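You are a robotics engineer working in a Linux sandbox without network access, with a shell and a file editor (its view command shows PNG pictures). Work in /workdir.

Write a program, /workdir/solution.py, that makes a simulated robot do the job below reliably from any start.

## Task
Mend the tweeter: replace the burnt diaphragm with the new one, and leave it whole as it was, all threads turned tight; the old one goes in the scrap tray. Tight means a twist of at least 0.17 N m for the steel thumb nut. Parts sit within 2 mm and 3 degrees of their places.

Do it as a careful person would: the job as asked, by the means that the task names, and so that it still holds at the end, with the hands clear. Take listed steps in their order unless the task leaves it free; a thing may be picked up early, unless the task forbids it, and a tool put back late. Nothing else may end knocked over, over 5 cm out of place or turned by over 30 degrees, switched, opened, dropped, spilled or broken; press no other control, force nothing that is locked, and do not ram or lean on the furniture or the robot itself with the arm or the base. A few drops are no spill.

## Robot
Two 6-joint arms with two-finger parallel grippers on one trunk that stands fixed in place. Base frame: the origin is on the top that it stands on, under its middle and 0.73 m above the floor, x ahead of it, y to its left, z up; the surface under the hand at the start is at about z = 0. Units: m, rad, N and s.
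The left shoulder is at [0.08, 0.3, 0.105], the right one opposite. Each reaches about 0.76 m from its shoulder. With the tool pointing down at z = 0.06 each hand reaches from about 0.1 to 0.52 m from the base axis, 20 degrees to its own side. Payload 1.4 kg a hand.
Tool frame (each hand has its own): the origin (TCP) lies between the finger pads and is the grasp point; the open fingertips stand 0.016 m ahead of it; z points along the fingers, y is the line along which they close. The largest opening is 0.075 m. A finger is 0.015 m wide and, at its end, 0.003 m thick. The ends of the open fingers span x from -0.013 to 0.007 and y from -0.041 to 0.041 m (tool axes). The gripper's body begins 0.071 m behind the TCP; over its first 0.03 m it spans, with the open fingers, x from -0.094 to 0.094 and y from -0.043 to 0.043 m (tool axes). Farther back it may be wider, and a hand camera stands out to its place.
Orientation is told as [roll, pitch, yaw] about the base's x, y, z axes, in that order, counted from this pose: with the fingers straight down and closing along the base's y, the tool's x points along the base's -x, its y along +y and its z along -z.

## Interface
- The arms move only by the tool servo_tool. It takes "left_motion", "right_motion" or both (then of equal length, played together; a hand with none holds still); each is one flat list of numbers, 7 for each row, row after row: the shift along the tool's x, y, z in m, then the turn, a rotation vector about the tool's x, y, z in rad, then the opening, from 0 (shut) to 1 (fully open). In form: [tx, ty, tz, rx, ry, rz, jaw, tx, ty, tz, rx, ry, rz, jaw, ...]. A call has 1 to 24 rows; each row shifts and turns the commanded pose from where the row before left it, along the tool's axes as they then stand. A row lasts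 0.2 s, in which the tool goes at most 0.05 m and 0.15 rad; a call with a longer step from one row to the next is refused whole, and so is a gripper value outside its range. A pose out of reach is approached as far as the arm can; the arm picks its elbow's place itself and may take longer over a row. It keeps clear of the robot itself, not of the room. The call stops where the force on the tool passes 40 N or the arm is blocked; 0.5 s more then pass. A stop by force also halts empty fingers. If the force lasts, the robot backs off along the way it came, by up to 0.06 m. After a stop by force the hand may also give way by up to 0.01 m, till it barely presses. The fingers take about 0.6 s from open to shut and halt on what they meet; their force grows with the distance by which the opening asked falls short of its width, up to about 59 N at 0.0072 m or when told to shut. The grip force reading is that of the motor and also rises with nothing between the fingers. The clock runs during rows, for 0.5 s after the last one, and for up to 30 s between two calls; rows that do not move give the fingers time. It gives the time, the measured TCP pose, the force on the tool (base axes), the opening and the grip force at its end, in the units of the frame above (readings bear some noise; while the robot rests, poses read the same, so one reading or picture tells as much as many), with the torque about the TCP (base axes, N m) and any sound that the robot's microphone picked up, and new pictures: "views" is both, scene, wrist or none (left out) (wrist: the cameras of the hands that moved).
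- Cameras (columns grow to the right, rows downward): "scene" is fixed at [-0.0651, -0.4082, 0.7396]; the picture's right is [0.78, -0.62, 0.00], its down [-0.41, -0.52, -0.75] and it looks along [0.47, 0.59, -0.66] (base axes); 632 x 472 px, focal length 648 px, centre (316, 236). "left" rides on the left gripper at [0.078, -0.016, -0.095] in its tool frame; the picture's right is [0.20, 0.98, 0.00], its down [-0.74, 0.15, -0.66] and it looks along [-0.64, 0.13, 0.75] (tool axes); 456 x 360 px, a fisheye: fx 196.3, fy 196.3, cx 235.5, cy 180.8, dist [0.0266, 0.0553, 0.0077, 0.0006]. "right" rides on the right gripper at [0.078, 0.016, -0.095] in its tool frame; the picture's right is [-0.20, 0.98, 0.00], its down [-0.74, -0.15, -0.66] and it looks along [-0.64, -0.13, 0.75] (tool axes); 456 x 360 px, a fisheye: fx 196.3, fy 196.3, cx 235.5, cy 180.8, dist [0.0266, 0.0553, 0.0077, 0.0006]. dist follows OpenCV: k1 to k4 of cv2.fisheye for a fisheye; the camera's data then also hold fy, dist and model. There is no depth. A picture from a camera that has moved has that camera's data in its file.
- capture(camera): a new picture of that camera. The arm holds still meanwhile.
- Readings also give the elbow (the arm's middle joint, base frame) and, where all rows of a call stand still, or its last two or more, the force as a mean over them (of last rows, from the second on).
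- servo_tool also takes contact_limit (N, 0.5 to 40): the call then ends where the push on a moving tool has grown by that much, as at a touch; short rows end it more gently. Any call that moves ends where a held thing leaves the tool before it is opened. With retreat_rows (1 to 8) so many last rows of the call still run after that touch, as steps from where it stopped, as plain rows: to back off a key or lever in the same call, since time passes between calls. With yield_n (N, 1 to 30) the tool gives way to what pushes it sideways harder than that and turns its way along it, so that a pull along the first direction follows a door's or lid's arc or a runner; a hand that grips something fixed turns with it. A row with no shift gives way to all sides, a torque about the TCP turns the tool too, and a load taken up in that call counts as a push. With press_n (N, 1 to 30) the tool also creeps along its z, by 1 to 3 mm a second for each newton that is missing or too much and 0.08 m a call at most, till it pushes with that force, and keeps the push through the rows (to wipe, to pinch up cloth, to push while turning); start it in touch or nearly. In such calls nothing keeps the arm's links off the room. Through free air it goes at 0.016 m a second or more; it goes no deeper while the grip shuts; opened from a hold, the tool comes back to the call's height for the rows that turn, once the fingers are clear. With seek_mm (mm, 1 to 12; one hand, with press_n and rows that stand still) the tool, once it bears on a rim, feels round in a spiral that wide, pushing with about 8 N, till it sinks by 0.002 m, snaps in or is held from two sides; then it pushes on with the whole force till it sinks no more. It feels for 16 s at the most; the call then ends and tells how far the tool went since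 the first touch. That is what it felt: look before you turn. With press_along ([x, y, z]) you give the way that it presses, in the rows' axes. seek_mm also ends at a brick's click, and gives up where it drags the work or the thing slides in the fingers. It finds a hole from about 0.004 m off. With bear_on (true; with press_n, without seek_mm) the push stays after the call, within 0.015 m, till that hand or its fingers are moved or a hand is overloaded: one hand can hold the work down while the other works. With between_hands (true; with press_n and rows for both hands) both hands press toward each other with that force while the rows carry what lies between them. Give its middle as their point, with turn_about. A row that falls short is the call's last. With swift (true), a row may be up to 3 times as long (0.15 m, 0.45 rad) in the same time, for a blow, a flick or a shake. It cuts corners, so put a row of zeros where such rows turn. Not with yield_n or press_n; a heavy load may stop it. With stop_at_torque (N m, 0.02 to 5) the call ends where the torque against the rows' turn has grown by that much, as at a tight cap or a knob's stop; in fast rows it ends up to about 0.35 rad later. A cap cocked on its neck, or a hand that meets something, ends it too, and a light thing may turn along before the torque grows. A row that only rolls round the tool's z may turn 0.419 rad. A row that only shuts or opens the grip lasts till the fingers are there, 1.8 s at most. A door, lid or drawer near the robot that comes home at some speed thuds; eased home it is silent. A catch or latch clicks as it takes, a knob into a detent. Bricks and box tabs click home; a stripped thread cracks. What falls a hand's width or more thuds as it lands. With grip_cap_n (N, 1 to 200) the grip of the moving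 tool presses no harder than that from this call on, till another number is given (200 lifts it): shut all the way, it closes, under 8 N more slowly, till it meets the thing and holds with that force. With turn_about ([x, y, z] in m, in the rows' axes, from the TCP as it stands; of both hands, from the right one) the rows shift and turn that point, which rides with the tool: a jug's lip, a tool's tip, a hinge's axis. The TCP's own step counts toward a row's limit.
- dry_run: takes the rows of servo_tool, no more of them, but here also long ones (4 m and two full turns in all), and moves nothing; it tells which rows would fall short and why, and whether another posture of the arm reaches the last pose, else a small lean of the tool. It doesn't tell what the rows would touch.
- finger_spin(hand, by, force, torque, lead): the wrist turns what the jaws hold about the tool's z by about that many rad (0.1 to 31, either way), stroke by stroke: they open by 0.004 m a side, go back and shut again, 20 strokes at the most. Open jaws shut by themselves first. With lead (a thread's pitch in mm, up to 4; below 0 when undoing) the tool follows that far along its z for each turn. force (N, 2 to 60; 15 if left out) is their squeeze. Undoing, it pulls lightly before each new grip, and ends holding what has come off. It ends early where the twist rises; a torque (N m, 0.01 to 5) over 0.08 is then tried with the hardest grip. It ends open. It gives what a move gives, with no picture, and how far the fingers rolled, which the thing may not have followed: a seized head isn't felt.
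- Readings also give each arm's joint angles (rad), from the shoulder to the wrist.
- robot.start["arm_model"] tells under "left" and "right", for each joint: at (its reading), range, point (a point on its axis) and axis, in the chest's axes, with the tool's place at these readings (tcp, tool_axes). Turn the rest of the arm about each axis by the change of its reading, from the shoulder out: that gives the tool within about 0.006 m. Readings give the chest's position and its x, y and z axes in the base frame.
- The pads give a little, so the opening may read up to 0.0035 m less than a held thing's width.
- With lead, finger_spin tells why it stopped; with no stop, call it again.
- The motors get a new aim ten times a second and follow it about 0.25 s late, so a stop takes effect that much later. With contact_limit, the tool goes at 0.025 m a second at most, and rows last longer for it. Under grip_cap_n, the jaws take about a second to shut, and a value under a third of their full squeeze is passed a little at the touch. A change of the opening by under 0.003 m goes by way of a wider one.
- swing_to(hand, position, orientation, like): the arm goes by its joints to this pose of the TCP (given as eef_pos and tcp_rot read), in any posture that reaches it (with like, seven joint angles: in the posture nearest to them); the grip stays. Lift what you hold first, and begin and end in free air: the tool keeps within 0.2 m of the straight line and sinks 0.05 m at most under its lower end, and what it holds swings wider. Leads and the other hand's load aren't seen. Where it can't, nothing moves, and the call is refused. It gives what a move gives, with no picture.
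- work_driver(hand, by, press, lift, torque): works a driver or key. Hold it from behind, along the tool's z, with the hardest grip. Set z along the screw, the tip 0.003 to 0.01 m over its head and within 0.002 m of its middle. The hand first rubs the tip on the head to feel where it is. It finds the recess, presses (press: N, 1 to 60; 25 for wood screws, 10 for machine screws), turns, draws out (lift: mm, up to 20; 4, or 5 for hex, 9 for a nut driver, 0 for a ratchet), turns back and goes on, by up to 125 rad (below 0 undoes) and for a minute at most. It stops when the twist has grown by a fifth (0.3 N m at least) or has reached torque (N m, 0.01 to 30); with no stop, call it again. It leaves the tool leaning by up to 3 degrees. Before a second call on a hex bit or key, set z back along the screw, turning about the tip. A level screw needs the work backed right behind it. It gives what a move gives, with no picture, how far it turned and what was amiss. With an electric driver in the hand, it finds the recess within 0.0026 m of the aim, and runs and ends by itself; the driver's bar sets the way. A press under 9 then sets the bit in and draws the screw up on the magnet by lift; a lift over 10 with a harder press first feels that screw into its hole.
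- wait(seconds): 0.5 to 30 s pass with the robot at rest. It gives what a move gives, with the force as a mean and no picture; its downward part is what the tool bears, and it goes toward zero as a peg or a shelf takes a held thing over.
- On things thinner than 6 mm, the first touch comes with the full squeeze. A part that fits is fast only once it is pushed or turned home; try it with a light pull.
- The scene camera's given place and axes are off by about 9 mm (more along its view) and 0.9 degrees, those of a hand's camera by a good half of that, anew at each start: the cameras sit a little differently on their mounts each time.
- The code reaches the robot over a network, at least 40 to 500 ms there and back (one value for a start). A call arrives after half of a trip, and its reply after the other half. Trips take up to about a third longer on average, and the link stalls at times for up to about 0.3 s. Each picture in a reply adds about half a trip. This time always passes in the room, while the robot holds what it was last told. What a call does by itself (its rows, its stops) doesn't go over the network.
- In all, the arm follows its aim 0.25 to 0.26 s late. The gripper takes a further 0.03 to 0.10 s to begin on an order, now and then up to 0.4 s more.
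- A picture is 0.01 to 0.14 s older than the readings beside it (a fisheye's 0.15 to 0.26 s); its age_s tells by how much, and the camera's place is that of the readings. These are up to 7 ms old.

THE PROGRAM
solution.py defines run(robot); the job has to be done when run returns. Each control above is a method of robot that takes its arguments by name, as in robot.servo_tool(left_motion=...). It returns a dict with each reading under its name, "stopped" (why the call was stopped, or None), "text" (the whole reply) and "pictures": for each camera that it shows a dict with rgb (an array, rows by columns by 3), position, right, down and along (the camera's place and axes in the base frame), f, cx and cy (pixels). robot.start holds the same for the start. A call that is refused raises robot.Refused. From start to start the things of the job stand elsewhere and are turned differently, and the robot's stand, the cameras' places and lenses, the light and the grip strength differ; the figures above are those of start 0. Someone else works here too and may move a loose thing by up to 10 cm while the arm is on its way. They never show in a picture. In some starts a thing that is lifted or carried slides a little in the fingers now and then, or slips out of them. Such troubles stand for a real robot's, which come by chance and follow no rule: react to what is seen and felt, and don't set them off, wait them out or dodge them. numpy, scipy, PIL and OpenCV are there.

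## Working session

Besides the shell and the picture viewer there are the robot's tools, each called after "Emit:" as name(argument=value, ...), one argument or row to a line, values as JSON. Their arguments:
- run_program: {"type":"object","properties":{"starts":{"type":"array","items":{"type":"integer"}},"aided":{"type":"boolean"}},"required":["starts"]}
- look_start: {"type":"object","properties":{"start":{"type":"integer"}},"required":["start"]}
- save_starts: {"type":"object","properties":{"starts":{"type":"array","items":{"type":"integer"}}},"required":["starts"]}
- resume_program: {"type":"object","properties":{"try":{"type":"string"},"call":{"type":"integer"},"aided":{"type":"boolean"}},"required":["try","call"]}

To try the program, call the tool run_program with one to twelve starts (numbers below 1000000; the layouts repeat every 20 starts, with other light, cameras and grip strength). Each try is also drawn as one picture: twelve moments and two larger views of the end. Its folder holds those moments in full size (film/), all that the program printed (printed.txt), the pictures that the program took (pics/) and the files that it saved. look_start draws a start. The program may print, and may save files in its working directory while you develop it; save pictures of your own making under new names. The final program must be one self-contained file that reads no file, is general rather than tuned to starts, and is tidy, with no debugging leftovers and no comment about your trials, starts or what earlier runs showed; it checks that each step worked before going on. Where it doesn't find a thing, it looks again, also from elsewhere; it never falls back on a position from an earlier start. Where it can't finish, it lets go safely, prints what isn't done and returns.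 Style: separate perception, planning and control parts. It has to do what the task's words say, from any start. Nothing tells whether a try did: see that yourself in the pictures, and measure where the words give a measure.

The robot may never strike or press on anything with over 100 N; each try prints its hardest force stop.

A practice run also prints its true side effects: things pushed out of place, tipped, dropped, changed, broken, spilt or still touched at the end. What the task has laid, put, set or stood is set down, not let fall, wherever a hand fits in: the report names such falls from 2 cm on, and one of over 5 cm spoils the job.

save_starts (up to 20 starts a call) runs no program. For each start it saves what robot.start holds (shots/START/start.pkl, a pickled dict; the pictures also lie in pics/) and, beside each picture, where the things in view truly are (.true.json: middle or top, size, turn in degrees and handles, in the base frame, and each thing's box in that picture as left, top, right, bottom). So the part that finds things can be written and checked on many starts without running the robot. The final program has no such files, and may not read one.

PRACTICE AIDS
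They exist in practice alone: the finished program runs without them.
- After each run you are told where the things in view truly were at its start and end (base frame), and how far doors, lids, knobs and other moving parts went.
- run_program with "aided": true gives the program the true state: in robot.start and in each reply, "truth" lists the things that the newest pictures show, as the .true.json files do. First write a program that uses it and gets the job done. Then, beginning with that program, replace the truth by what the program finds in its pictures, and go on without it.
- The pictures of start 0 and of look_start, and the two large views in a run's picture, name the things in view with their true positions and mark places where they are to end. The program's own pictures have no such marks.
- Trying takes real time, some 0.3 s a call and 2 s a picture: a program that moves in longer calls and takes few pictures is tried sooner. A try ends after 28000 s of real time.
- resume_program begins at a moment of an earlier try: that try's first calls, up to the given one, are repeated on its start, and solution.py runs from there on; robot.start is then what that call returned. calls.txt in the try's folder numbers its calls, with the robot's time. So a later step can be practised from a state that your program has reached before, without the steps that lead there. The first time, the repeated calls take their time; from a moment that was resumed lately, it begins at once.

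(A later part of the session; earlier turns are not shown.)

View /workdir/v/leaf.png

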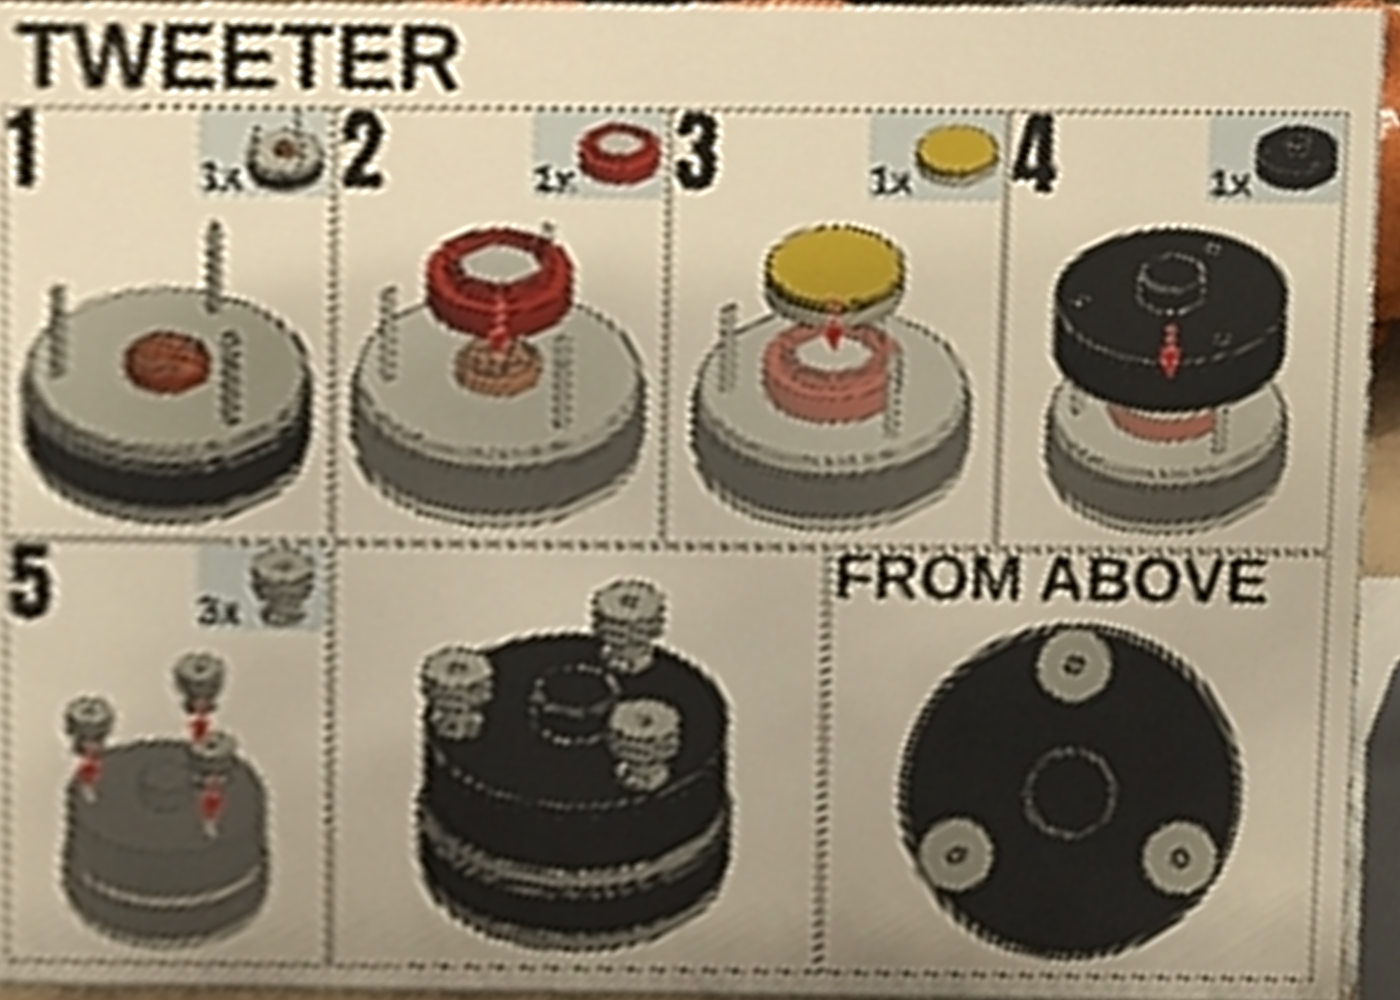

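View /workdir/v/scenes_rest.png

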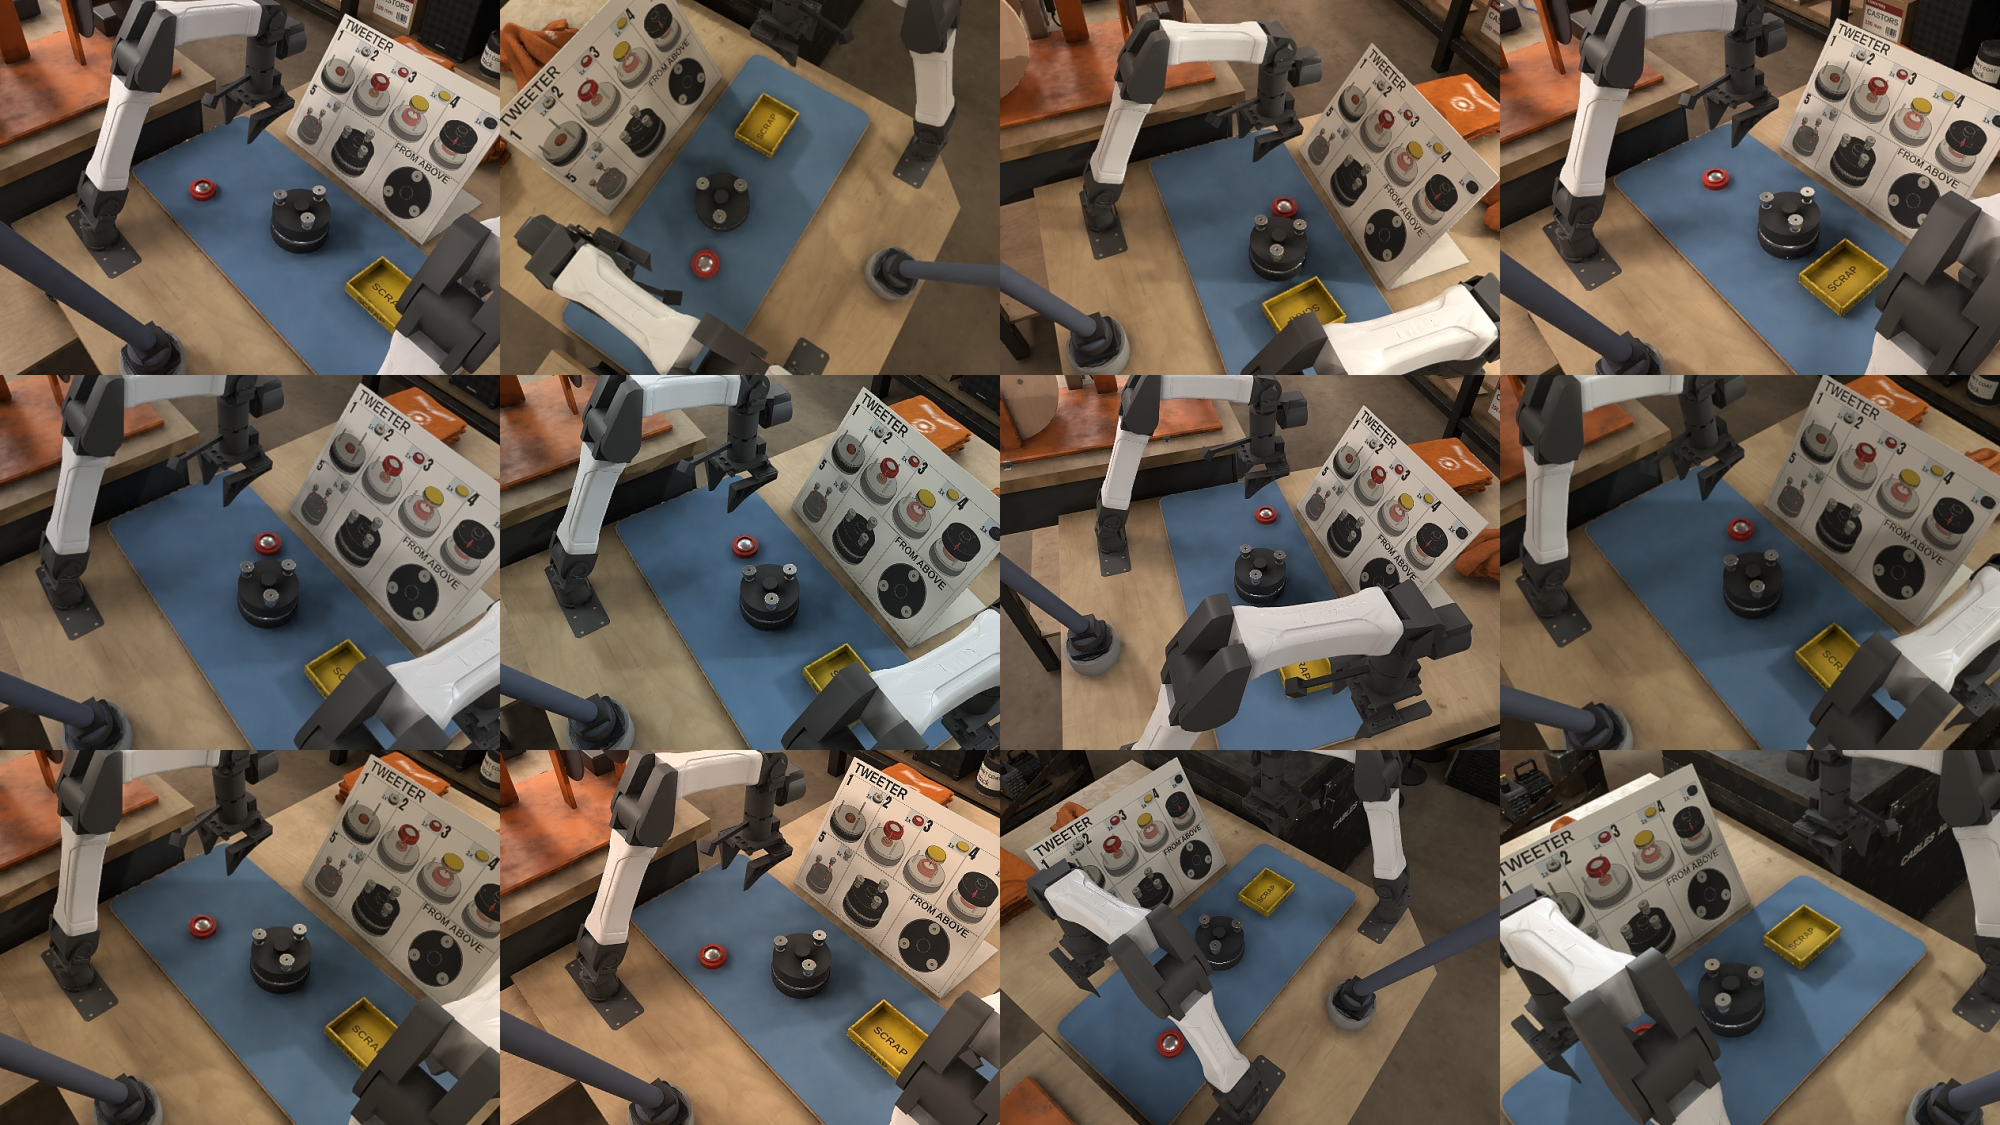

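```bash
cd /workdir; mkdir -p dev; cat > dev/kin.py <<'E'
import numpy as np, pickle
from scipy.spatial.transform import Rotation as Ro
from scipy.optimize import least_squares
R0=np.diag([-1.,1,-1])
def rot(rpy): return Ro.from_euler('xyz',rpy).as_matrix()@R0
class Arm:
    def __init__(s,m,chest=(0,0,0.105)):
        s.m=m; s.at=np.array(m['at']); s.pt=np.array(m['point'])+chest; s.ax=np.array(m['axis'])
        s.tcp=np.array(m['tcp'])+chest; s.R=np.array(m['tool_axes']).T; s.rng=np.array(m['range'])
        s.idx=[0,1,3,4,5,6]
    def fk(s,q):
        R=np.eye(3);t=np.zeros(3)
        for i in s.idx:
            Ri=Ro.from_rotvec(s.ax[i]/np.linalg.norm(s.ax[i])*(q[i]-s.at[i])).as_matrix()
            t=t+R@(s.pt[i]-Ri@s.pt[i]); R=R@Ri
        return R@s.tcp+t,R@s.R
    def ik(s,p,R,q0=None):
        q0=s.at.copy() if q0 is None else np.array(q0)
        def f(x):
            q=q0.copy();q[s.idx]=x;P,Q=s.fk(q)
            return np.r_[P-p,0.2*Ro.from_matrix(Q@R.T).as_rotvec()]
        r=least_squares(f,q0[s.idx])
        q=q0.copy();q[s.idx]=r.x
        return q,np.linalg.norm(r.fun),np.min(np.minimum(q-s.rng[:,0],s.rng[:,1]-q)[s.idx])
if __name__=='__main__':
    np.set_printoptions(precision=2,suppress=True,linewidth=150)
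    d=pickle.load(open('/workdir/shots/0/start.pkl','rb'))
    print(rot(d['left_tcp_rot']).T.round(4), d['arm_model']['left']['tool_axes'])
    for side in ('left','right'):
      a=Arm(d['arm_model'][side])
      for xy in [(0.367,0.065),(0.41,0.065),(0.346,0.028),(0.387,-0.145),(0.25,0.3),(0.45,0.3),(0.25,0.15)]:
        b=np.arctan2(xy[1]-a.pt[0][1],xy[0]-a.pt[0][0])
        for z in (0.02,0.09,0.13,0.16,0.2):
            print(side,xy,z,round(b,2),[ (lambda r:(r[0][[1,3,4]],round(r[2],2)))(a.ik(np.r_[xy,z],rot([0,0,b+dy]))) for dy in (0,1.2)])
E
python3 dev/kin.py
```

```text
[[-1.    0.    0.02]
 [-0.    1.   -0.01]
 [-0.02 -0.01 -1.  ]] [[-0.9998, 0.0004, 0.0207], [0.0003, 1.0, -0.0053], [-0.0207, -0.0053, -0.9998]]
left (0.367, 0.065) 0.02 -0.65 [(array([0.67, 1.35, 1.12]), np.float64(0.41)), (array([0.57, 1.52, 1.06]), np.float64(0.48))]
left (0.367, 0.065) 0.09 -0.65 [(array([0.65, 1.11, 1.39]), np.float64(0.15)), (array([0.53, 1.3 , 1.32]), np.float64(0.22))]
left (0.367, 0.065) 0.13 -0.65 [(array([0.68, 0.89, 1.57]), np.float64(-0.03)), (array([0.54, 1.12, 1.48]), np.float64(0.05))]
left (0.367, 0.065) 0.16 -0.65 [(array([0.75, 0.64, 1.75]), np.float64(-0.21)), (array([0.57, 0.94, 1.63]), np.float64(-0.09))]
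left (0.367, 0.065) 0.2 -0.65 [(array([0.87, 0.24, 1.99]), np.float64(-0.46)), (array([0.71, 0.54, 1.89]), np.float64(-0.36))]
left (0.41, 0.065) 0.02 -0.59 [(array([0.83, 1.08, 1.24]), np.float64(0.3)), (array([0.71, 1.29, 1.15]), np.float64(0.39))]
left (0.41, 0.065) 0.09 -0.59 [(array([0.85, 0.75, 1.54]), np.float64(-0.0)), (array([0.69, 1.03, 1.42]), np.float64(0.12))]
left (0.41, 0.065) 0.13 -0.59 [(array([1.03, 0.24, 1.86]), np.float64(-0.33)), (array([0.73, 0.8 , 1.61]), np.float64(-0.07))]
left (0.41, 0.065) 0.16 -0.59 [(array([0.97, 0.24, 1.88]), np.float64(-0.35)), (array([0.85, 0.46, 1.83]), np.float64(-0.29))]
left (0.41, 0.065) 0.2 -0.59 [(array([0.89, 0.24, 1.9 ]), np.float64(-0.37)), (array([0.88, 0.24, 1.97]), np.float64(-0.43))]
left (0.346, 0.028) 0.02 -0.76 [(array([0.7 , 1.29, 1.15]), np.float64(0.39)), (array([0.6 , 1.47, 1.08]), np.float64(0.46))]
left (0.346, 0.028) 0.09 -0.76 [(array([0.69, 1.04, 1.41]), np.float64(0.12)), (array([0.56, 1.24, 1.34]), np.float64(0.2))]
left (0.346, 0.028) 0.13 -0.76 [(array([0.73, 0.81, 1.61]), np.float64(-0.07)), (array([0.58, 1.06, 1.51]), np.float64(0.03))]
left (0.346, 0.028) 0.16 -0.76 [(array([0.84, 0.48, 1.82]), np.float64(-0.28)), (array([0.62, 0.86, 1.66]), np.float64(-0.12))]
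left (0.346, 0.028) 0.2 -0.76 [(array([0.88, 0.24, 1.97]), np.float64(-0.44)), (array([0.86, 0.24, 2.04]), np.float64(-0.5))]
left (0.387, -0.145) 0.02 -0.94 [(array([1.28, 0.24, 1.42]), np.float64(0.11)), (array([1.28, 0.24, 1.49]), np.float64(0.05))]
left (0.387, -0.145) 0.09 -0.94 [(array([1.15, 0.24, 1.49]), np.float64(0.05)), (array([1.15, 0.24, 1.56]), np.float64(-0.02))]
left (0.387, -0.145) 0.13 -0.94 [(array([1.08, 0.24, 1.52]), np.float64(0.02)), (array([1.08, 0.24, 1.59]), np.float64(-0.05))]
left (0.387, -0.145) 0.16 -0.94 [(array([1.03, 0.24, 1.53]), np.float64(0.0)), (array([1.03, 0.24, 1.6 ]), np.float64(-0.07))]
left (0.387, -0.145) 0.2 -0.94 [(array([0.96, 0.24, 1.55]), np.float64(-0.01)), (array([0.96, 0.24, 1.62]), np.float64(-0.08))]
left (0.25, 0.3) 0.02 0.0 [(array([-0.05,  2.31,  0.89]), np.float64(0.65)), (array([-0.15,  2.39,  0.9 ]), np.float64(0.64))]
left (0.25, 0.3) 0.09 0.0 [(array([-0.14,  2.09,  1.19]), np.float64(0.35)), (array([-0.23,  2.17,  1.2 ]), np.float64(0.33))]
left (0.25, 0.3) 0.13 0.0 [(array([-0.15,  1.94,  1.35]), np.float64(0.19)), (array([-0.24,  2.01,  1.37]), np.float64(0.17))]
left (0.25, 0.3) 0.16 0.0 [(array([-0.14,  1.81,  1.46]), np.float64(0.07)), (array([-0.23,  1.89,  1.48]), np.float64(0.05))]
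left (0.25, 0.3) 0.2 0.0 [(array([-0.1 ,  1.62,  1.62]), np.float64(-0.09)), (array([-0.19,  1.7 ,  1.64]), np.float64(-0.1))]
left (0.45, 0.3) 0.02 0.0 [(array([0.68, 1.33, 1.13]), np.float64(0.4)), (array([0.58, 1.5 , 1.07]), np.float64(0.47))]
left (0.45, 0.3) 0.09 0.0 [(array([0.66, 1.08, 1.4 ]), np.float64(0.14)), (array([0.54, 1.28, 1.33]), np.float64(0.21))]
left (0.45, 0.3) 0.13 0.0 [(array([0.7 , 0.86, 1.58]), np.float64(-0.05)), (array([0.55, 1.09, 1.49]), np.float64(0.04))]
left (0.45, 0.3) 0.16 0.0 [(array([0.78, 0.59, 1.77]), np.float64(-0.24)), (array([0.59, 0.91, 1.64]), np.float64(-0.1))]
left (0.45, 0.3) 0.2 0.0 [(array([0.88, 0.24, 1.98]), np.float64(-0.45)), (array([0.75, 0.47, 1.93]), np.float64(-0.39))]
left (0.25, 0.15) 0.02 -0.67 [(array([0.14, 2.1 , 0.9 ]), np.float64(0.64)), (array([0.05, 2.2 , 0.89]), np.float64(0.65))]
left (0.25, 0.15) 0.09 -0.67 [(array([0.06, 1.9 , 1.18]), np.float64(0.36)), (array([-0.03,  1.99,  1.18]), np.float64(0.36))]
left (0.25, 0.15) 0.13 -0.67 [(array([0.05, 1.75, 1.34]), np.float64(0.2)), (array([-0.04,  1.85,  1.34]), np.float64(0.2))]
left (0.25, 0.15) 0.16 -0.67 [(array([0.06, 1.62, 1.46]), np.float64(0.08)), (array([-0.03,  1.72,  1.46]), np.float64(0.08))]
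left (0.25, 0.15) 0.2 -0.67 [(array([0.09, 1.43, 1.62]), np.float64(-0.09)), (array([-0.  ,  1.53,  1.62]), np.float64(-0.08))]
right (0.367, 0.065) 0.02 0.87 [(array([1.27, 0.24, 1.62]), np.float64(-0.08)), (array([1.  , 0.75, 1.38]), np.float64(0.15))]
right (0.367, 0.065) 0.09 0.87 [(array([1.13, 0.24, 1.69]), np.float64(-0.15)), (array([1.12, 0.24, 1.76]), np.float64(-0.22))]
right (0.367, 0.065) 0.13 0.87 [(array([1.05, 0.24, 1.72]), np.float64(-0.19)), (array([1.04, 0.24, 1.79]), np.float64(-0.25))]
right (0.367, 0.065) 0.16 0.87 [(array([0.99, 0.24, 1.74]), np.float64(-0.2)), (array([0.99, 0.24, 1.81]), np.float64(-0.27))]
right (0.367, 0.065) 0.2 0.87 [(array([0.92, 0.24, 1.76]), np.float64(-0.22)), (array([0.91, 0.24, 1.82]), np.float64(-0.29))]
right (0.41, 0.065) 0.02 0.81 [(array([1.27, 0.24, 1.54]), np.float64(-0.01)), (array([1.27, 0.24, 1.61]), np.float64(-0.07))]
right (0.41, 0.065) 0.09 0.81 [(array([1.14, 0.24, 1.62]), np.float64(-0.08)), (array([1.13, 0.24, 1.68]), np.float64(-0.15))]
right (0.41, 0.065) 0.13 0.81 [(array([1.06, 0.24, 1.65]), np.float64(-0.11)), (array([1.06, 0.24, 1.71]), np.float64(-0.18))]
right (0.41, 0.065) 0.16 0.81 [(array([1.01, 0.24, 1.66]), np.float64(-0.13)), (array([1.  , 0.24, 1.73]), np.float64(-0.19))]
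right (0.41, 0.065) 0.2 0.81 [(array([0.94, 0.24, 1.68]), np.float64(-0.14)), (array([0.93, 0.24, 1.75]), np.float64(-0.21))]
right (0.346, 0.028) 0.02 0.85 [(array([0.9 , 0.94, 1.3 ]), np.float64(0.24)), (array([0.77, 1.18, 1.19]), np.float64(0.34))]
right (0.346, 0.028) 0.09 0.85 [(array([0.98, 0.51, 1.65]), np.float64(-0.11)), (array([0.77, 0.9 , 1.47]), np.float64(0.07))]
right (0.346, 0.028) 0.13 0.85 [(array([1.04, 0.24, 1.83]), np.float64(-0.29)), (array([0.84, 0.6 , 1.7 ]), np.float64(-0.16))]
right (0.346, 0.028) 0.16 0.85 [(array([0.98, 0.24, 1.85]), np.float64(-0.31)), (array([0.97, 0.24, 1.92]), np.float64(-0.38))]
right (0.346, 0.028) 0.2 0.85 [(array([0.9 , 0.24, 1.87]), np.float64(-0.33)), (array([0.89, 0.24, 1.93]), np.float64(-0.4))]
right (0.387, -0.145) 0.02 0.44 [(array([0.57, 1.51, 1.06]), np.float64(0.47)), (array([0.47, 1.66, 1.01]), np.float64(0.53))]
right (0.387, -0.145) 0.09 0.44 [(array([0.53, 1.29, 1.32]), np.float64(0.21)), (array([0.42, 1.45, 1.27]), np.float64(0.27))]
right (0.387, -0.145) 0.13 0.44 [(array([0.54, 1.11, 1.49]), np.float64(0.05)), (array([0.43, 1.29, 1.43]), np.float64(0.11))]
right (0.387, -0.145) 0.16 0.44 [(array([0.58, 0.93, 1.63]), np.float64(-0.1)), (array([0.45, 1.13, 1.56]), np.float64(-0.02))]
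right (0.387, -0.145) 0.2 0.44 [(array([0.72, 0.52, 1.9 ]), np.float64(-0.37)), (array([0.52, 0.86, 1.77]), np.float64(-0.23))]
right (0.25, 0.3) 0.02 1.26 [(array([1.3 , 0.24, 1.21]), np.float64(0.21)), (array([1.31, 0.24, 1.28]), np.float64(0.21))]
right (0.25, 0.3) 0.09 1.26 [(array([1.19, 0.24, 1.27]), np.float64(0.21)), (array([1.19, 0.24, 1.34]), np.float64(0.19))]
right (0.25, 0.3) 0.13 1.26 [(array([1.12, 0.24, 1.3 ]), np.float64(0.21)), (array([1.13, 0.24, 1.37]), np.float64(0.17))]
right (0.25, 0.3) 0.16 1.26 [(array([1.08, 0.24, 1.31]), np.float64(0.21)), (array([1.08, 0.24, 1.38]), np.float64(0.15))]
right (0.25, 0.3) 0.2 1.26 [(array([1.02, 0.24, 1.32]), np.float64(0.21)), (array([1.02, 0.24, 1.4 ]), np.float64(0.14))]
right (0.45, 0.3) 0.02 0.99 [(array([1.34, 0.24, 0.97]), np.float64(0.21)), (array([1.35, 0.24, 1.04]), np.float64(0.21))]
right (0.45, 0.3) 0.09 0.99 [(array([1.24, 0.24, 1.02]), np.float64(0.21)), (array([1.24, 0.24, 1.1 ]), np.float64(0.21))]
right (0.45, 0.3) 0.13 0.99 [(array([1.18, 0.24, 1.05]), np.float64(0.21)), (array([1.19, 0.24, 1.12]), np.float64(0.21))]
right (0.45, 0.3) 0.16 0.99 [(array([1.14, 0.24, 1.06]), np.float64(0.21)), (array([1.14, 0.24, 1.13]), np.float64(0.21))]
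right (0.45, 0.3) 0.2 0.99 [(array([1.08, 0.24, 1.07]), np.float64(0.21)), (array([1.09, 0.24, 1.15]), np.float64(0.21))]
right (0.25, 0.15) 0.02 1.17 [(array([1.27, 0.24, 1.59]), np.float64(-0.05)), (array([1.11, 0.54, 1.48]), np.float64(0.05))]
right (0.25, 0.15) 0.09 1.17 [(array([1.13, 0.24, 1.66]), np.float64(-0.12)), (array([1.13, 0.24, 1.73]), np.float64(-0.19))]
right (0.25, 0.15) 0.13 1.17 [(array([1.06, 0.24, 1.69]), np.float64(-0.16)), (array([1.05, 0.24, 1.76]), np.float64(-0.22))]
right (0.25, 0.15) 0.16 1.17 [(array([1.  , 0.24, 1.71]), np.float64(-0.17)), (array([0.99, 0.24, 1.78]), np.float64(-0.24))]
right (0.25, 0.15) 0.2 1.17 [(array([0.93, 0.24, 1.72]), np.float64(-0.19)), (array([0.92, 0.24, 1.79]), np.float64(-0.26))]
```

```bash
cd /workdir; cat > dev/base.py <<'E'
import numpy as np, pickle, os, sys, time
from scipy.spatial.transform import Rotation as Ro
np.set_printoptions(precision=4,suppress=True,linewidth=160)
R0=np.diag([-1.,1,-1])
def rot(rpy): return Ro.from_euler('xyz',rpy).as_matrix()@R0
def rpy(R): return Ro.from_matrix(R@R0).as_euler('xyz')
LOG=[]
class Hand:
    def __init__(s,robot,side):
        s.r=robot;s.side=side;s.upd(robot.start);s.jaw=min(1,s.open/0.075)
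    def upd(s,r,tag=''):
        d=s.side
        s.last=r
        if d+'_eef_pos' in r:
            s.p=np.array(r[d+'_eef_pos']);s.R=rot(r[d+'_tcp_rot']);s.open=r[d+'_opening'];s.q=np.array(r[d+'_joint angles']);s.F=np.array(r[d+'_ft_force']);s.T=np.array(r[d+'_ft_torque'])
            print(tag,d[0],'t%.1f'%r['clock'],s.p,rpy(s.R).round(3),'o%.4f'%s.open,'g',r[d+'_grip_force'],'F',s.F,'T',s.T,'q',s.q[[0,1,3,4,5,6]],r['stopped'])
        LOG.append((tag,r))
        return r
    def rel(s,dp,dR=np.eye(3),jaw=None,step=0.03,tag='rel',hold=0,**kw):
        if jaw is not None: s.jaw=jaw
        rv=Ro.from_matrix(s.R.T@dR@s.R).as_rotvec()
        n=int(max(1,np.ceil(np.linalg.norm(dp)/step),np.ceil(np.linalg.norm(rv)/0.12)))
        rows=[];R=s.R.copy();Q=Ro.from_rotvec(rv/n).as_matrix()
        for i in range(n):
            rows+=list(R.T@dp/n)+list(rv/n)+[s.jaw];R=R@Q
        rows+=[0,0,0,0,0,0,s.jaw]*hold
        return s.upd(s.r.servo_tool(**{s.side+'_motion':[float(x) for x in rows]},**kw),tag)
    def go(s,p,R,**kw):
        return s.rel(np.array(p)-s.p,R@s.R.T,tag='go',**kw)
    def cap(s,cam=None):
        r=s.r.capture(camera=cam or s.side);LOG.append(('cap',r));return r
def save(name='log.pkl'): pickle.dump(LOG,open(name,'wb'))
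E
cat dev/base.py > solution.py; cat >> solution.py <<'E'
def run(robot):
    print(os.getcwd(), os.listdir('.'), os.path.exists('/workdir/dev'), os.cpu_count())
    print([a for a in dir(robot) if not a.startswith('_')])
    L=Hand(robot,'left')
    L.go([0.36,0.27,0.14],rot([0,0,0]))
    r=L.cap();print(r.keys());print(r['text'])
    for k in range(2):
        r=L.go([0.34,0.12,0.14],rot([0,0,-0.6]))
    print(r['text'])
    L.cap()
    for k in range(2):L.go([0.367,0.065,0.135],rot([0,0,0.5]))
    L.cap()
    for k in range(2):L.go([0.346,0.102,0.125],rot([0,0,0.0]))
    L.cap()
    for k in range(2):L.go([0.346,0.102,0.125],rot([0,0,-1.5]))
    L.cap();L.cap('scene')
    L.rel(np.zeros(3),jaw=0,hold=3);L.cap()
    L.rel(np.zeros(3),jaw=0.5,hold=3);L.cap()
    for i in range(4): L.rel(np.array([0.001,0,0]))
    for i in range(4): L.rel(np.array([-0.001,0,0]))
    for i in range(4): L.rel(np.array([0,0.001,0]))
    for i in range(4): L.rel(np.array([0,-0.001,0]))
    for i in range(4): L.rel(np.array([0,0,0.001]))
    for i in range(4): L.rel(np.array([0,0,-0.001]))
    save()
E
```

```text
(no output)
```

Emit:
run_program(
  starts=[0],
  aided=true,
)

```text
start 0: the program ran to its end; ended at 44 s after 43 calls; force stops 0; side effects: none; picture: runs/002_start0/film.png
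truly, at the start (base frame, m): new diaphragm middle [0.337, 0.199, 0.02], turned 57.0 degrees; rear cover middle [0.367, 0.065, 0.069], turned -90.0 degrees; steel thumb nut middle [0.41, 0.065, 0.089], turned -90.0 degrees; steel thumb nut middle [0.346, 0.102, 0.089], turned -90.0 degrees; steel thumb nut middle [0.346, 0.028, 0.089], turned -90.0 degrees; scrap tray top [0.387, -0.145, 0.015], turned -90.0 degrees; scrap tray middle [0.387, -0.145, 0.023], turned -90.0 degrees; horn tweeter magnet middle [0.367, 0.065, 0.049], turned -90.0 degrees; repair board middle [0.357, 0.065, 0.006], turned -90.0 degrees; tweeter leaflet middle [0.643, 0.049, 0.133], turned -91.0 degrees; flight case left latch middle [0.488, -0.617, -0.015], turned to 0.0 degrees (shut 0.0, open 70.0); cable reeler crank middle [0.306, 0.68, 0.312], turned to 0.0 degrees (shut 0.0, open 360.0)
truly, at the end (base frame, m): new diaphragm middle [0.337, 0.199, 0.02], turned 57.0 degrees; rear cover middle [0.367, 0.065, 0.069], turned -90.0 degrees; steel thumb nut middle [0.41, 0.065, 0.089], turned -90.0 degrees; steel thumb nut middle [0.346, 0.102, 0.089], turned -90.0 degrees; steel thumb nut middle [0.346, 0.028, 0.089], turned -90.0 degrees; scrap tray top [0.387, -0.145, 0.015], turned -90.0 degrees; horn tweeter magnet middle [0.367, 0.065, 0.049], turned -90.0 degrees; repair board middle [0.357, 0.065, 0.006], turned -90.0 degrees; scrap tray middle [0.387, -0.145, 0.023], turned -90.0 degrees; tweeter leaflet middle [0.643, 0.049, 0.133], turned -91.0 degrees; flight case left latch middle [0.488, -0.617, -0.015], turned to 0.0 degrees (shut 0.0, open 70.0)
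truly, parts that move: flight case left latch turns from 0 (shut) to 70 (open) degrees: 0 at the start, 0 to 0 on the way, 0 at the end; cable reeler crank turns from 0 (shut) to 360 (open) degrees: 0 at the start, 0 to 0 on the way, 0 at the end
 q [ 0.696  0.41   1.328  1.4    1.573 -0.81 ] None
rel l t30.5 [0.3459 0.102  0.1246] [-0.     0.002 -1.506] o0.0381 g 0.0 F [ 1.6 -1.5  1.8] T [0.01 0.   0.04] q [ 0.696  0.41   1.332  1.401  1.573 -0.808] None
rel l t31.4 [0.3457 0.1032 0.1243] [ 0.     0.002 -1.504] o0.0381 g 0.1 F [ 1.6 -1.6  0.1] T [ 0.03  0.   -0.02] q [ 0.695  0.407  1.337  1.4    1.573 -0.81 ] None
rel l t32.4 [0.3449 0.1045 0.1242] [-0.001  0.002 -1.504] o0.0381 g 0.1 F [ 1.5 -1.   0.1] T [ 0.03  0.03 -0.02] q [ 0.695  0.401  1.346  1.398  1.573 -0.81 ] None
rel l t33.3 [0.3445 0.1043 0.1242] [-0.001  0.003 -1.506] o0.0381 g 0.0 F [ 0.4  0.3 -0.5] T [ 0.01  0.02 -0.01] q [ 0.695  0.401  1.344  1.398  1.573 -0.81 ] None
rel l t34.2 [0.345  0.1036 0.125 ] [ 0.     0.    -1.506] o0.0381 g 0.0 F [-0.4 -0.3 -0.7] T [ 0.03 -0.02 -0.03] q [ 0.696  0.401  1.34   1.398  1.573 -0.81 ] None
rel l t35.2 [0.3447 0.1031 0.125 ] [ 0.002  0.    -1.508] o0.0381 g 0.1 F [-1.3  1.7 -0.7] T [ 0.02 -0.03  0.  ] q [ 0.698  0.401  1.34   1.398  1.573 -0.81 ] None
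rel l t36.1 [0.3455 0.1018 0.126 ] [ 0.005 -0.003 -1.508] o0.0381 g 0.0 F [-1.2  2.4 -1.1] T [-0.03 -0.01  0.  ] q [ 0.698  0.403  1.335  1.398  1.573 -0.808] None
rel l t37.0 [0.3456 0.1018 0.126 ] [ 0.005 -0.003 -1.508] o0.0381 g 0.1 F [-0.6  1.7 -0.6] T [ 0.04  0.04 -0.03] q [ 0.698  0.403  1.335  1.398  1.573 -0.808] None
rel l t38.0 [0.3461 0.1011 0.1278] [ 0.007 -0.005 -1.508] o0.0381 g 0.0 F [ 0.2 -0.6  0.4] T [ 0.   -0.05 -0.02] q [ 0.7    0.403  1.325  1.403  1.573 -0.81 ] None
rel l t38.9 [0.3464 0.102  0.1283] [ 0.005 -0.003 -1.506] o0.0381 g 0.0 F [-3.2  2.5 -0.5] T [0.01 0.02 0.03] q [ 0.696  0.405  1.323  1.407  1.573 -0.808] None
rel l t39.8 [0.3456 0.1016 0.1292] [ 0.005 -0.003 -1.506] o0.0381 g 0.0 F [-0.8  2.3 -1.7] T [-0.01 -0.01 -0.01] q [ 0.698  0.403  1.319  1.41   1.573 -0.808] None
rel l t40.8 [0.3459 0.1009 0.1293] [ 0.009 -0.007 -1.508] o0.0381 g 0.2 F [ 4.8 -3.9  2.3] T [ 0.01  0.04 -0.06] q [ 0.7    0.403  1.319  1.408  1.573 -0.808] None
rel l t41.8 [0.3459 0.1011 0.129 ] [ 0.007 -0.005 -1.507] o0.0381 g 0.0 F [-0.1  1.2  0.2] T [ 0.03  0.02 -0.05] q [ 0.7    0.405  1.319  1.408  1.573 -0.808] None
rel l t42.7 [0.3462 0.1012 0.1289] [ 0.007 -0.005 -1.507] o0.0381 g 0.1 F [ 0.2 -0.3  1.2] T [0.02 0.   0.03] q [ 0.698  0.405  1.319  1.408  1.573 -0.808] None
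rel l t43.6 [0.346  0.1017 0.127 ] [ 0.005 -0.004 -1.506] o0.0381 g 0.1 F [ 4.9 -2.9  2.6] T [0.05 0.07 0.06] q [ 0.698  0.403  1.33   1.401  1.573 -0.808] None
```

```bash
cd /workdir; ls -R runs/002_start0 | head -50; head -c 7000 runs/002_start0/printed.txt | cut -c1-260; head -5 runs/002_start0/calls.txt | cut -c1-300
```

```text
runs/002_start0:
calls.txt
film
film.png
log.pkl
pics
printed.txt
solution.py

runs/002_start0/film:
00_0s.png
01_8s.png
02_8s.png
03_15s.png
04_16s.png
05_22s.png
06_22s.png
07_28s.png
08_33s.png
09_39s.png
10_39s.png
11_44s.png

runs/002_start0/pics:
000_left.json
000_left.png
000_right.json
000_right.png
000_scene.json
000_scene.png
002_left.json
002_left.png
005_left.json
005_left.png
009_left.json
009_left.png
012_left.json
012_left.png
016_left.json
016_left.png
017_scene.json
017_scene.png
019_left.json
019_left.png
021_left.json
021_left.png
/workdir/runs/002_start0 ['.link', 'solution.py', 'printed.txt', 'pics'] True 2
['Refused', 'start']
 l t0.0 [0.3983 0.2963 0.1073] [-0.005  0.021  0.   ] o0.0751 g 0.2 F [-1.2 -0.3  1.3] T [ 0.01  0.01 -0.01] q [0.007 0.45  1.344 1.367 1.566 0.007] None
go l t1.2 [0.3608 0.27   0.1397] [-0.004  0.     0.   ] o0.0751 g 0.0 F [ 7.4 -0.3  2.7] T [0.05 0.05 0.03] q [0.086 0.288 1.436 1.417 1.567 0.086] None
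dict_keys(['stopped', 'text', 'taken', 'truth', 'pictures'])
taken
go l t3.5 [0.3406 0.1199 0.14  ] [ 0.003 -0.007 -0.593] o0.0751 g 0.1 F [ 1.3 -0.8  0.7] T [-0.05  0.05 -0.01] q [ 0.576  0.412  1.264  1.457  1.574 -0.017] None
go l t4.4 [0.3398 0.1198 0.1405] [ 0.002 -0.002 -0.601] o0.0751 g 0.0 F [-0.6  0.6 -1. ] T [-0.01  0.    0.04] q [ 0.576  0.414  1.262  1.464  1.573 -0.024] None
clock: 4.4
left_eef_pos: [0.3398, 0.1198, 0.1405]
left_tcp_rot: [0.002, -0.002, -0.601]
left_ft_force: [-0.6, 0.6, -1.0]
left_ft_torque: [-0.01, 0.0, 0.04]
left_opening: 0.0751
left_grip_force: 0.0
left_joint angles: [0.576, 0.414, 0.0, 1.262, 1.464, 1.573, -0.024]
left_elbow: [0.1688, 0.232, 0.3465]
right_eef_pos: [0.3975, -0.2964, 0.1188]
right_tcp_rot: [0.004, 0.035, 0.002]
right_ft_force: [0.4, -0.6, 1.3]
right_ft_torque: [-0.03, -0.01, 0.0]
right_opening: 0.075
right_grip_force: 0.1
right_joint angles: [0.007, 0.464, 0.0, 1.283, 1.429, 1.566, 0.007]
right_elbow: [0.1977, -0.2996, 0.343]
left joints allow a turn about the tool's z of: [2.094, -2.094]
chest position: [-0.0, 0.0, 0.105]
chest axes: [[1.0, 0.0, 0.0], [0.0, 1.0, 0.0], [0.0, 0.0, 1.0]]
go l t7.4 [0.3694 0.0608 0.1336] [-0.017 -0.009  0.486] o0.0751 g 0.0 F [-5.   3.8 -4. ] T [-0.1  -0.15 -0.05] q [0.56  0.552 1.084 1.487 1.571 1.045] None
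go l t8.4 [0.3702 0.0621 0.1324] [-0.012 -0.007  0.499] o0.0751 g 0.1 F [-7.4  5.4 -5.5] T [-0.24 -0.3  -0.05] q [0.557 0.552 1.086 1.489 1.571 1.056] None
go l t10.4 [0.3376 0.1087 0.1288] [0.03  0.046 0.011] o0.0751 g 0.0 F [-4.2  2.2 -2.8] T [-0.06 -0.05  0.1 ] q [0.536 0.454 1.26  1.482 1.573 0.546] None
go l t11.3 [0.348  0.1027 0.1262] [-0.002 -0.002  0.003] o0.0751 g 0.1 F [ 5.3 -2.6  0.9] T [ 0.1   0.03 -0.04] q [0.536 0.449 1.269 1.421 1.569 0.539] None
go l t15.0 [0.3445 0.1025 0.1238] [ 0.003 -0.002 -1.496] o0.0751 g 0.0 F [ 2.5 -2.9  0.7] T [0.02 0.08 0.01] q [ 0.698  0.401  1.344  1.393  1.573 -0.798] None
go l t15.9 [0.3456 0.1024 0.1257] [ 0.002  0.    -1.504] o0.0751 g 0.0 F [-2.2  1.9 -1.8] T [ 0.   -0.02  0.03] q [ 0.698  0.407  1.332  1.401  1.573 -0.808] None
rel l t18.7 [0.3461 0.102  0.1259] [ 0.003 -0.002 -1.506] o0.0000 g 40.6 F [ 0.9  0.1 -0.2] T [0.06 0.03 0.03] q [ 0.698  0.405  1.332  1.4    1.573 -0.808] None
rel l t20.8 [0.3461 0.1022 0.1259] [ 0.003 -0.002 -1.506] o0.0381 g 0.2 F [-0.1 -0.6  0.1] T [-0.03  0.01 -0.03] q [ 0.698  0.405  1.33   1.401  1.573 -0.808] None
rel l t22.2 [0.3461 0.1021 0.126 ] [ 0.003 -0.002 -1.506] o0.0381 g 0.1 F [-0.9  1.4 -2.1] T [ 0.02 -0.01 -0.01] q [ 0.696  0.407  1.33   1.401  1.573 -0.808] None
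rel l t23.1 [0.3481 0.1017 0.1268] [ 0.009 -0.007 -1.503] o0.0381 g 0.0 F [ 3.3 -4.4  1.6] T [0.03 0.03 0.05] q [ 0.695  0.408  1.323  1.4    1.573 -0.81 ] None
rel l t24.0 [0.3478 0.1014 0.1263] [ 0.007 -0.005 -1.505] o0.0381 g 0.1 F [-2.   0.5 -1.8] T [0.   0.03 0.01] q [ 0.695  0.41   1.321  1.401  1.573 -0.81 ] None
rel l t24.9 [0.3486 0.1015 0.126 ] [ 0.007 -0.005 -1.505] o0.0381 g 0.1 F [-1.9  1.9 -1.7] T [ 0.   -0.05  0.02] q [ 0.695  0.412  1.321  1.401  1.573 -0.81 ] None
rel l t25.9 [0.3485 0.1011 0.1261] [ 0.007 -0.005 -1.505] o0.0381 g 0.0 F [-0.6 -0.7  0.1] T [0.   0.   0.04] q [ 0.695  0.412  1.321  1.4    1.573 -0.81 ] None
rel l t26.8 [0.3476 0.1    0.1262] [ 0.007 -0.005 -1.508] o0.0381 g 0.0 F [ 1.7 -0.5  1. ] T [-0.01  0.01 -0.04] q [ 0.698  0.412  1.321  1.4    1.573 -0.808] None
rel l t27.7 [0.3472 0.1009 0.1252] [ 0.003 -0.002 -1.506] o0.0381 g 0.1 F [ 1.4 -2.   0.7] T [0. 0. 0.] q [ 0.698  0.412  1.325  1.4    1.573 -0.81 ] None
rel l t28.7 [0.3465 0.1012 0.1247] [ 0.002  0.    -1.508] o0.0381 g 0.0 F [ 2.  -2.1  0. ] T [-0.02  0.01 -0.02] q [ 0.698  0.412  1.328  1.401  1.573 -0.808] None
rel l t29.6 [0.3472 0.102  0.1248] [ 0.002 -0.002 -1.504] o0.0381 g 0.1 F [ 5.  -3.7  1.6] T [0.03 0.01 0.  ] q [ 0.696  0.41   1.328  1.4    1.573 -0.81 ] None
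rel l t30.5 [0.3459 0.102  0.1246] [-0.     0.002 -1.506] o0.0381 g 0.0 F [ 1.6 -1.5  1.8] T [0.01 0.   0.04] q [ 0.696  0.41   1.332  1.401  1.573 -0.808] None
rel l t31.4 [0.3457 0.1032 0.1243] [ 0.     0.002 -1.504] o0.0381 g 0.1 F [ 1.6 -1.6  0.1] T [ 0.03  0.   -0.02] q [ 0.695  0.407  1.337  1.4    1.573 -0.81 ] None
rel l t32.4 [0.3449 0.1045 0.1242] [-0.001  0.002 -1.504] o0.0381 g 0.1 F [ 1.5 -1.   0.1] T [ 0.03  0.03 -0.02] q [ 0.695  0.401  1.346  1.398  1.573 -0.81 ] None
rel l t33.3 [0.3445 0.1043 0.1242] [-0.001  0.003 -1.506] o0.0381 g 0.0 F [ 0.4  0.3 -0.5] T [ 0.01  0.02 -0.01] q [ 0.695  0.401  1.344  1.398  1.573 -0.81 ] None
rel l t34.2 [0.345  0.1036 0.125 ] [ 0.     0.    -1.506] o0.0381 g 0.0 F [-0.4 -0.3 -0.7] T [ 0.03 -0.02 -0.03] q [ 0.696  0.401  1.34   1.398  1.573 -0.81 ] None
rel l t35.2 [0.3447 0.1031 0.125 ] [ 0.002  0.    -1.508] o0.0381 g 0.1 F [-1.3  1.7 -0.7] T [ 0.02 -0.03  0.  ] q [ 0.698  0.401  1.34   1.398  1.573 -0.81 ] None
rel l t36.1 [0.3455 0.1018 0.126 ] [ 0.005 -0.003 -1.508] o0.0381 g 0.0 F [-1.2  2.4 -1.1] T [-0.03 -0.01  0.  ] q [ 0.698  0.403  1.335  1.398  1.573 -0.808] None
rel l t37.0 [0.3456 0.1018 0.126 ] [ 0.005 -0.003 -1.508] o0.0381 g 0.1 F [-0.6  1.7 -0.6] T [ 0.04  0.04 -0.03] q [ 0.698  0.403  1.335  1.398  1.573 -0.808] None
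rel l t38.0 [0.3461 0.1011 0.1278] [ 0.007 -0.005 -1.508] o0.0381 g 0.0 F [ 0.2 -0.6  0.4] T [ 0.   -0.05 -0.02] q [ 0.7    0.403  1.325  1.403  1.573 -0.81 ] None
rel l t38.9 [0.3464 0.102  0.1283] [ 0.005 -0.003 -1.506] o0.0381 g 0.0 F [-3.2  2.5 -0.5] T [0.01 0.02 0.03] q [ 0.696  0.405  1.323  1.407  1.573 -0.808] None
rel l t39.8 [0.3456 0.1016 0.1292] [ 0.005 -0.003 -1.506] o0.0381 g 0.0 F [-0.8  2.3 -1.7] T [-0.01 -0.01 -0.01] q [ 0.698  0.403  1.319  1.41   1.573 -0.808] None
rel l t40.8 [0.3459 0.1009 0.1293] [ 0.009 -0.007 -1.508] o0.0381 g 0.2 F [ 4.8 -3.9  2.3] T [ 0.01  0.04 -0.06] q [ 0.7    0.403  1.319  1.408  1.573 -0.808] None
rel l t41.8 [0.3459 0.1011 0.129 ] [ 0.007 -0.005 -1.507] o0.0381 g 0.0 F [-0.1  1.2  0.2] T [ 0.03  0.02 -0.05] q [ 0.7    0.405  1.319  1.408  1.573 -0.808] None
rel l t42.7 [0.3462 0.1012 0.1289] [ 0.007 -0.005 -1.507] o0.0381 g 0.1 F [ 0.2 -0.3  1.2] T [0.02 0.   0.03] q [ 0.698  0.405  1.319  1.408  1.573 -0.808] None
rel l t43.6 [0.346  0.1017 0.127 ] [ 0.005 -0.004 -1.506] o0.0381 g 0.1 F [ 4.9 -2.9  2.6] T [0.05 0.07 0.06] q [ 0.698  0.403  1.33   1.401  1.573 -0.808] None
1 1.2 s servo_tool
2 1.4 s capture
3 3.5 s servo_tool
4 4.4 s servo_tool
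5 4.6 s capture
```

```bash
cd /workdir; cat > dev/mont.py <<'E'
import sys,cv2,numpy as np
def mont(files,out,cols=3,scale=1.4,crop=None):
    ims=[]
    for f in files:
        im=cv2.imread(f) if isinstance(f,str) else f
        if crop: im=im[crop[1]:crop[3],crop[0]:crop[2]]
        im=cv2.resize(im,None,fx=scale,fy=scale,interpolation=cv2.INTER_CUBIC if scale>1 else cv2.INTER_AREA)
        if isinstance(f,str): cv2.putText(im,f.split('/')[-1][:-4],(5,15),0,0.5,(0,255,0),1)
        ims.append(im)
    h=max(i.shape[0] for i in ims);w=max(i.shape[1] for i in ims)
    ims=[np.pad(i,((0,h-i.shape[0]),(0,w-i.shape[1]),(0,0))) for i in ims]
    while len(ims)%cols: ims.append(np.zeros_like(ims[0]))
    cv2.imwrite(out,np.vstack([np.hstack(ims[k:k+cols]) for k in range(0,len(ims),cols)]))
if __name__=='__main__':
    a=sys.argv[1:];crop=None
    if a[0]=='-c': crop=[int(x) for x in a[1].split(',')];a=a[2:]
    mont(a[2:],'/workdir/v/m.png',int(a[0]),float(a[1]),crop)
E
P=runs/002_start0/pics; python3 dev/mont.py 3 1.4 $P/005_left.png $P/009_left.png $P/012_left.png $P/016_left.png $P/019_left.png $P/021_left.png; python3 -c "
import pickle
L=pickle.load(open('runs/002_start0/log.pkl','rb'))
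r=L[5][1];print(r['truth']);print({k:v for k,v in r['pictures']['left'].items() if k!='rgb'});print(L[4][1].keys())
"
```

```text
[{'name': 'new diaphragm', 'centre': [0.337, 0.199, 0.02], 'size': [0.056, 0.056, 0.018], 'yaw': 57.0, 'tilt': 0, 'foot_top_z': [0.011, 0.029]}, {'name': 'rear cover', 'centre': [0.367, 0.065, 0.069], 'size': [0.108, 0.11, 0.044], 'yaw': -90.0, 'tilt': 0, 'foot_top_z': [0.047, 0.091]}, {'name': 'steel thumb nut', 'centre': [0.41, 0.065, 0.089], 'size': [0.025, 0.025, 0.025], 'yaw': -90.0, 'tilt': 0, 'foot_top_z': [0.076, 0.101]}, {'name': 'steel thumb nut', 'centre': [0.346, 0.102, 0.089], 'size': [0.025, 0.025, 0.025], 'yaw': -90.0, 'tilt': 0, 'foot_top_z': [0.076, 0.101]}, {'name': 'steel thumb nut', 'centre': [0.346, 0.028, 0.089], 'size': [0.025, 0.025, 0.025], 'yaw': -90.0, 'tilt': 0, 'foot_top_z': [0.076, 0.101]}, {'name': 'scrap tray', 'top': [0.387, -0.145, 0.015], 'size': [0.112, 0.088], 'yaw': -90.0}, {'name': 'horn tweeter magnet', 'centre': [0.367, 0.065, 0.049], 'size': [0.112, 0.112, 0.076], 'yaw': -90.0, 'tilt': 0, 'foot_top_z': [0.011, 0.088]}, {'name': 'repair board', 'centre': [0.357, 0.065, 0.006], 'size': [0.74, 0.33, 0.011], 'yaw': -90.0, 'tilt': 0, 'foot_top_z': [0.0, 0.011]}, {'name': 'scrap tray', 'centre': [0.387, -0.145, 0.023], 'size': [0.12, 0.096, 0.024], 'yaw': -90.0, 'tilt': 0, 'foot_top_z': [0.011, 0.035]}, {'name': 'tweeter leaflet', 'centre': [0.643, 0.049, 0.133], 'size': [0.42, 0.193, 0.265], 'yaw': -91.0, 'tilt': 0, 'foot_top_z': [0.0, 0.265]}, {'name': 'flight case left latch', 'centre': [0.488, -0.617, -0.015], 'handles': [[0.472, -0.62, -0.03]], 'moves': 'turns', 'axis': [-1.0, 0.0, 0.0], 'pivot': [0.495, -0.62, -0.03], 'now': 0.0, 'shut_open': [0.0, 70.0]}]
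{'position': array([0.266 , 0.1512, 0.2355]), 'right': array([3.833e-01, 9.236e-01, 4.000e-04]), 'down': array([ 0.696 , -0.2892,  0.6573]), 'along': array([ 0.6071, -0.2517, -0.7537]), 'f': 196.3, 'cx': 235.5, 'cy': 180.8, 'fy': 196.3, 'dist': array([0.0266, 0.0553, 0.0077, 0.0006]), 'model': 'fisheye', 'age_s': 0.202}
dict_keys(['stopped', 'text', 'clock', 'left_eef_pos', 'left_tcp_rot', 'left_ft_force', 'left_ft_torque', 'left_opening', 'left_grip_force', 'left_joint angles', 'left_elbow', 'right_eef_pos', 'right_tcp_rot', 'right_ft_force', 'right_ft_torque', 'right_opening', 'right_grip_force', 'right_joint angles', 'right_elbow', "left joints allow a turn about the tool's z of", 'chest position', 'chest axes', 'truth', 'pictures'])
```

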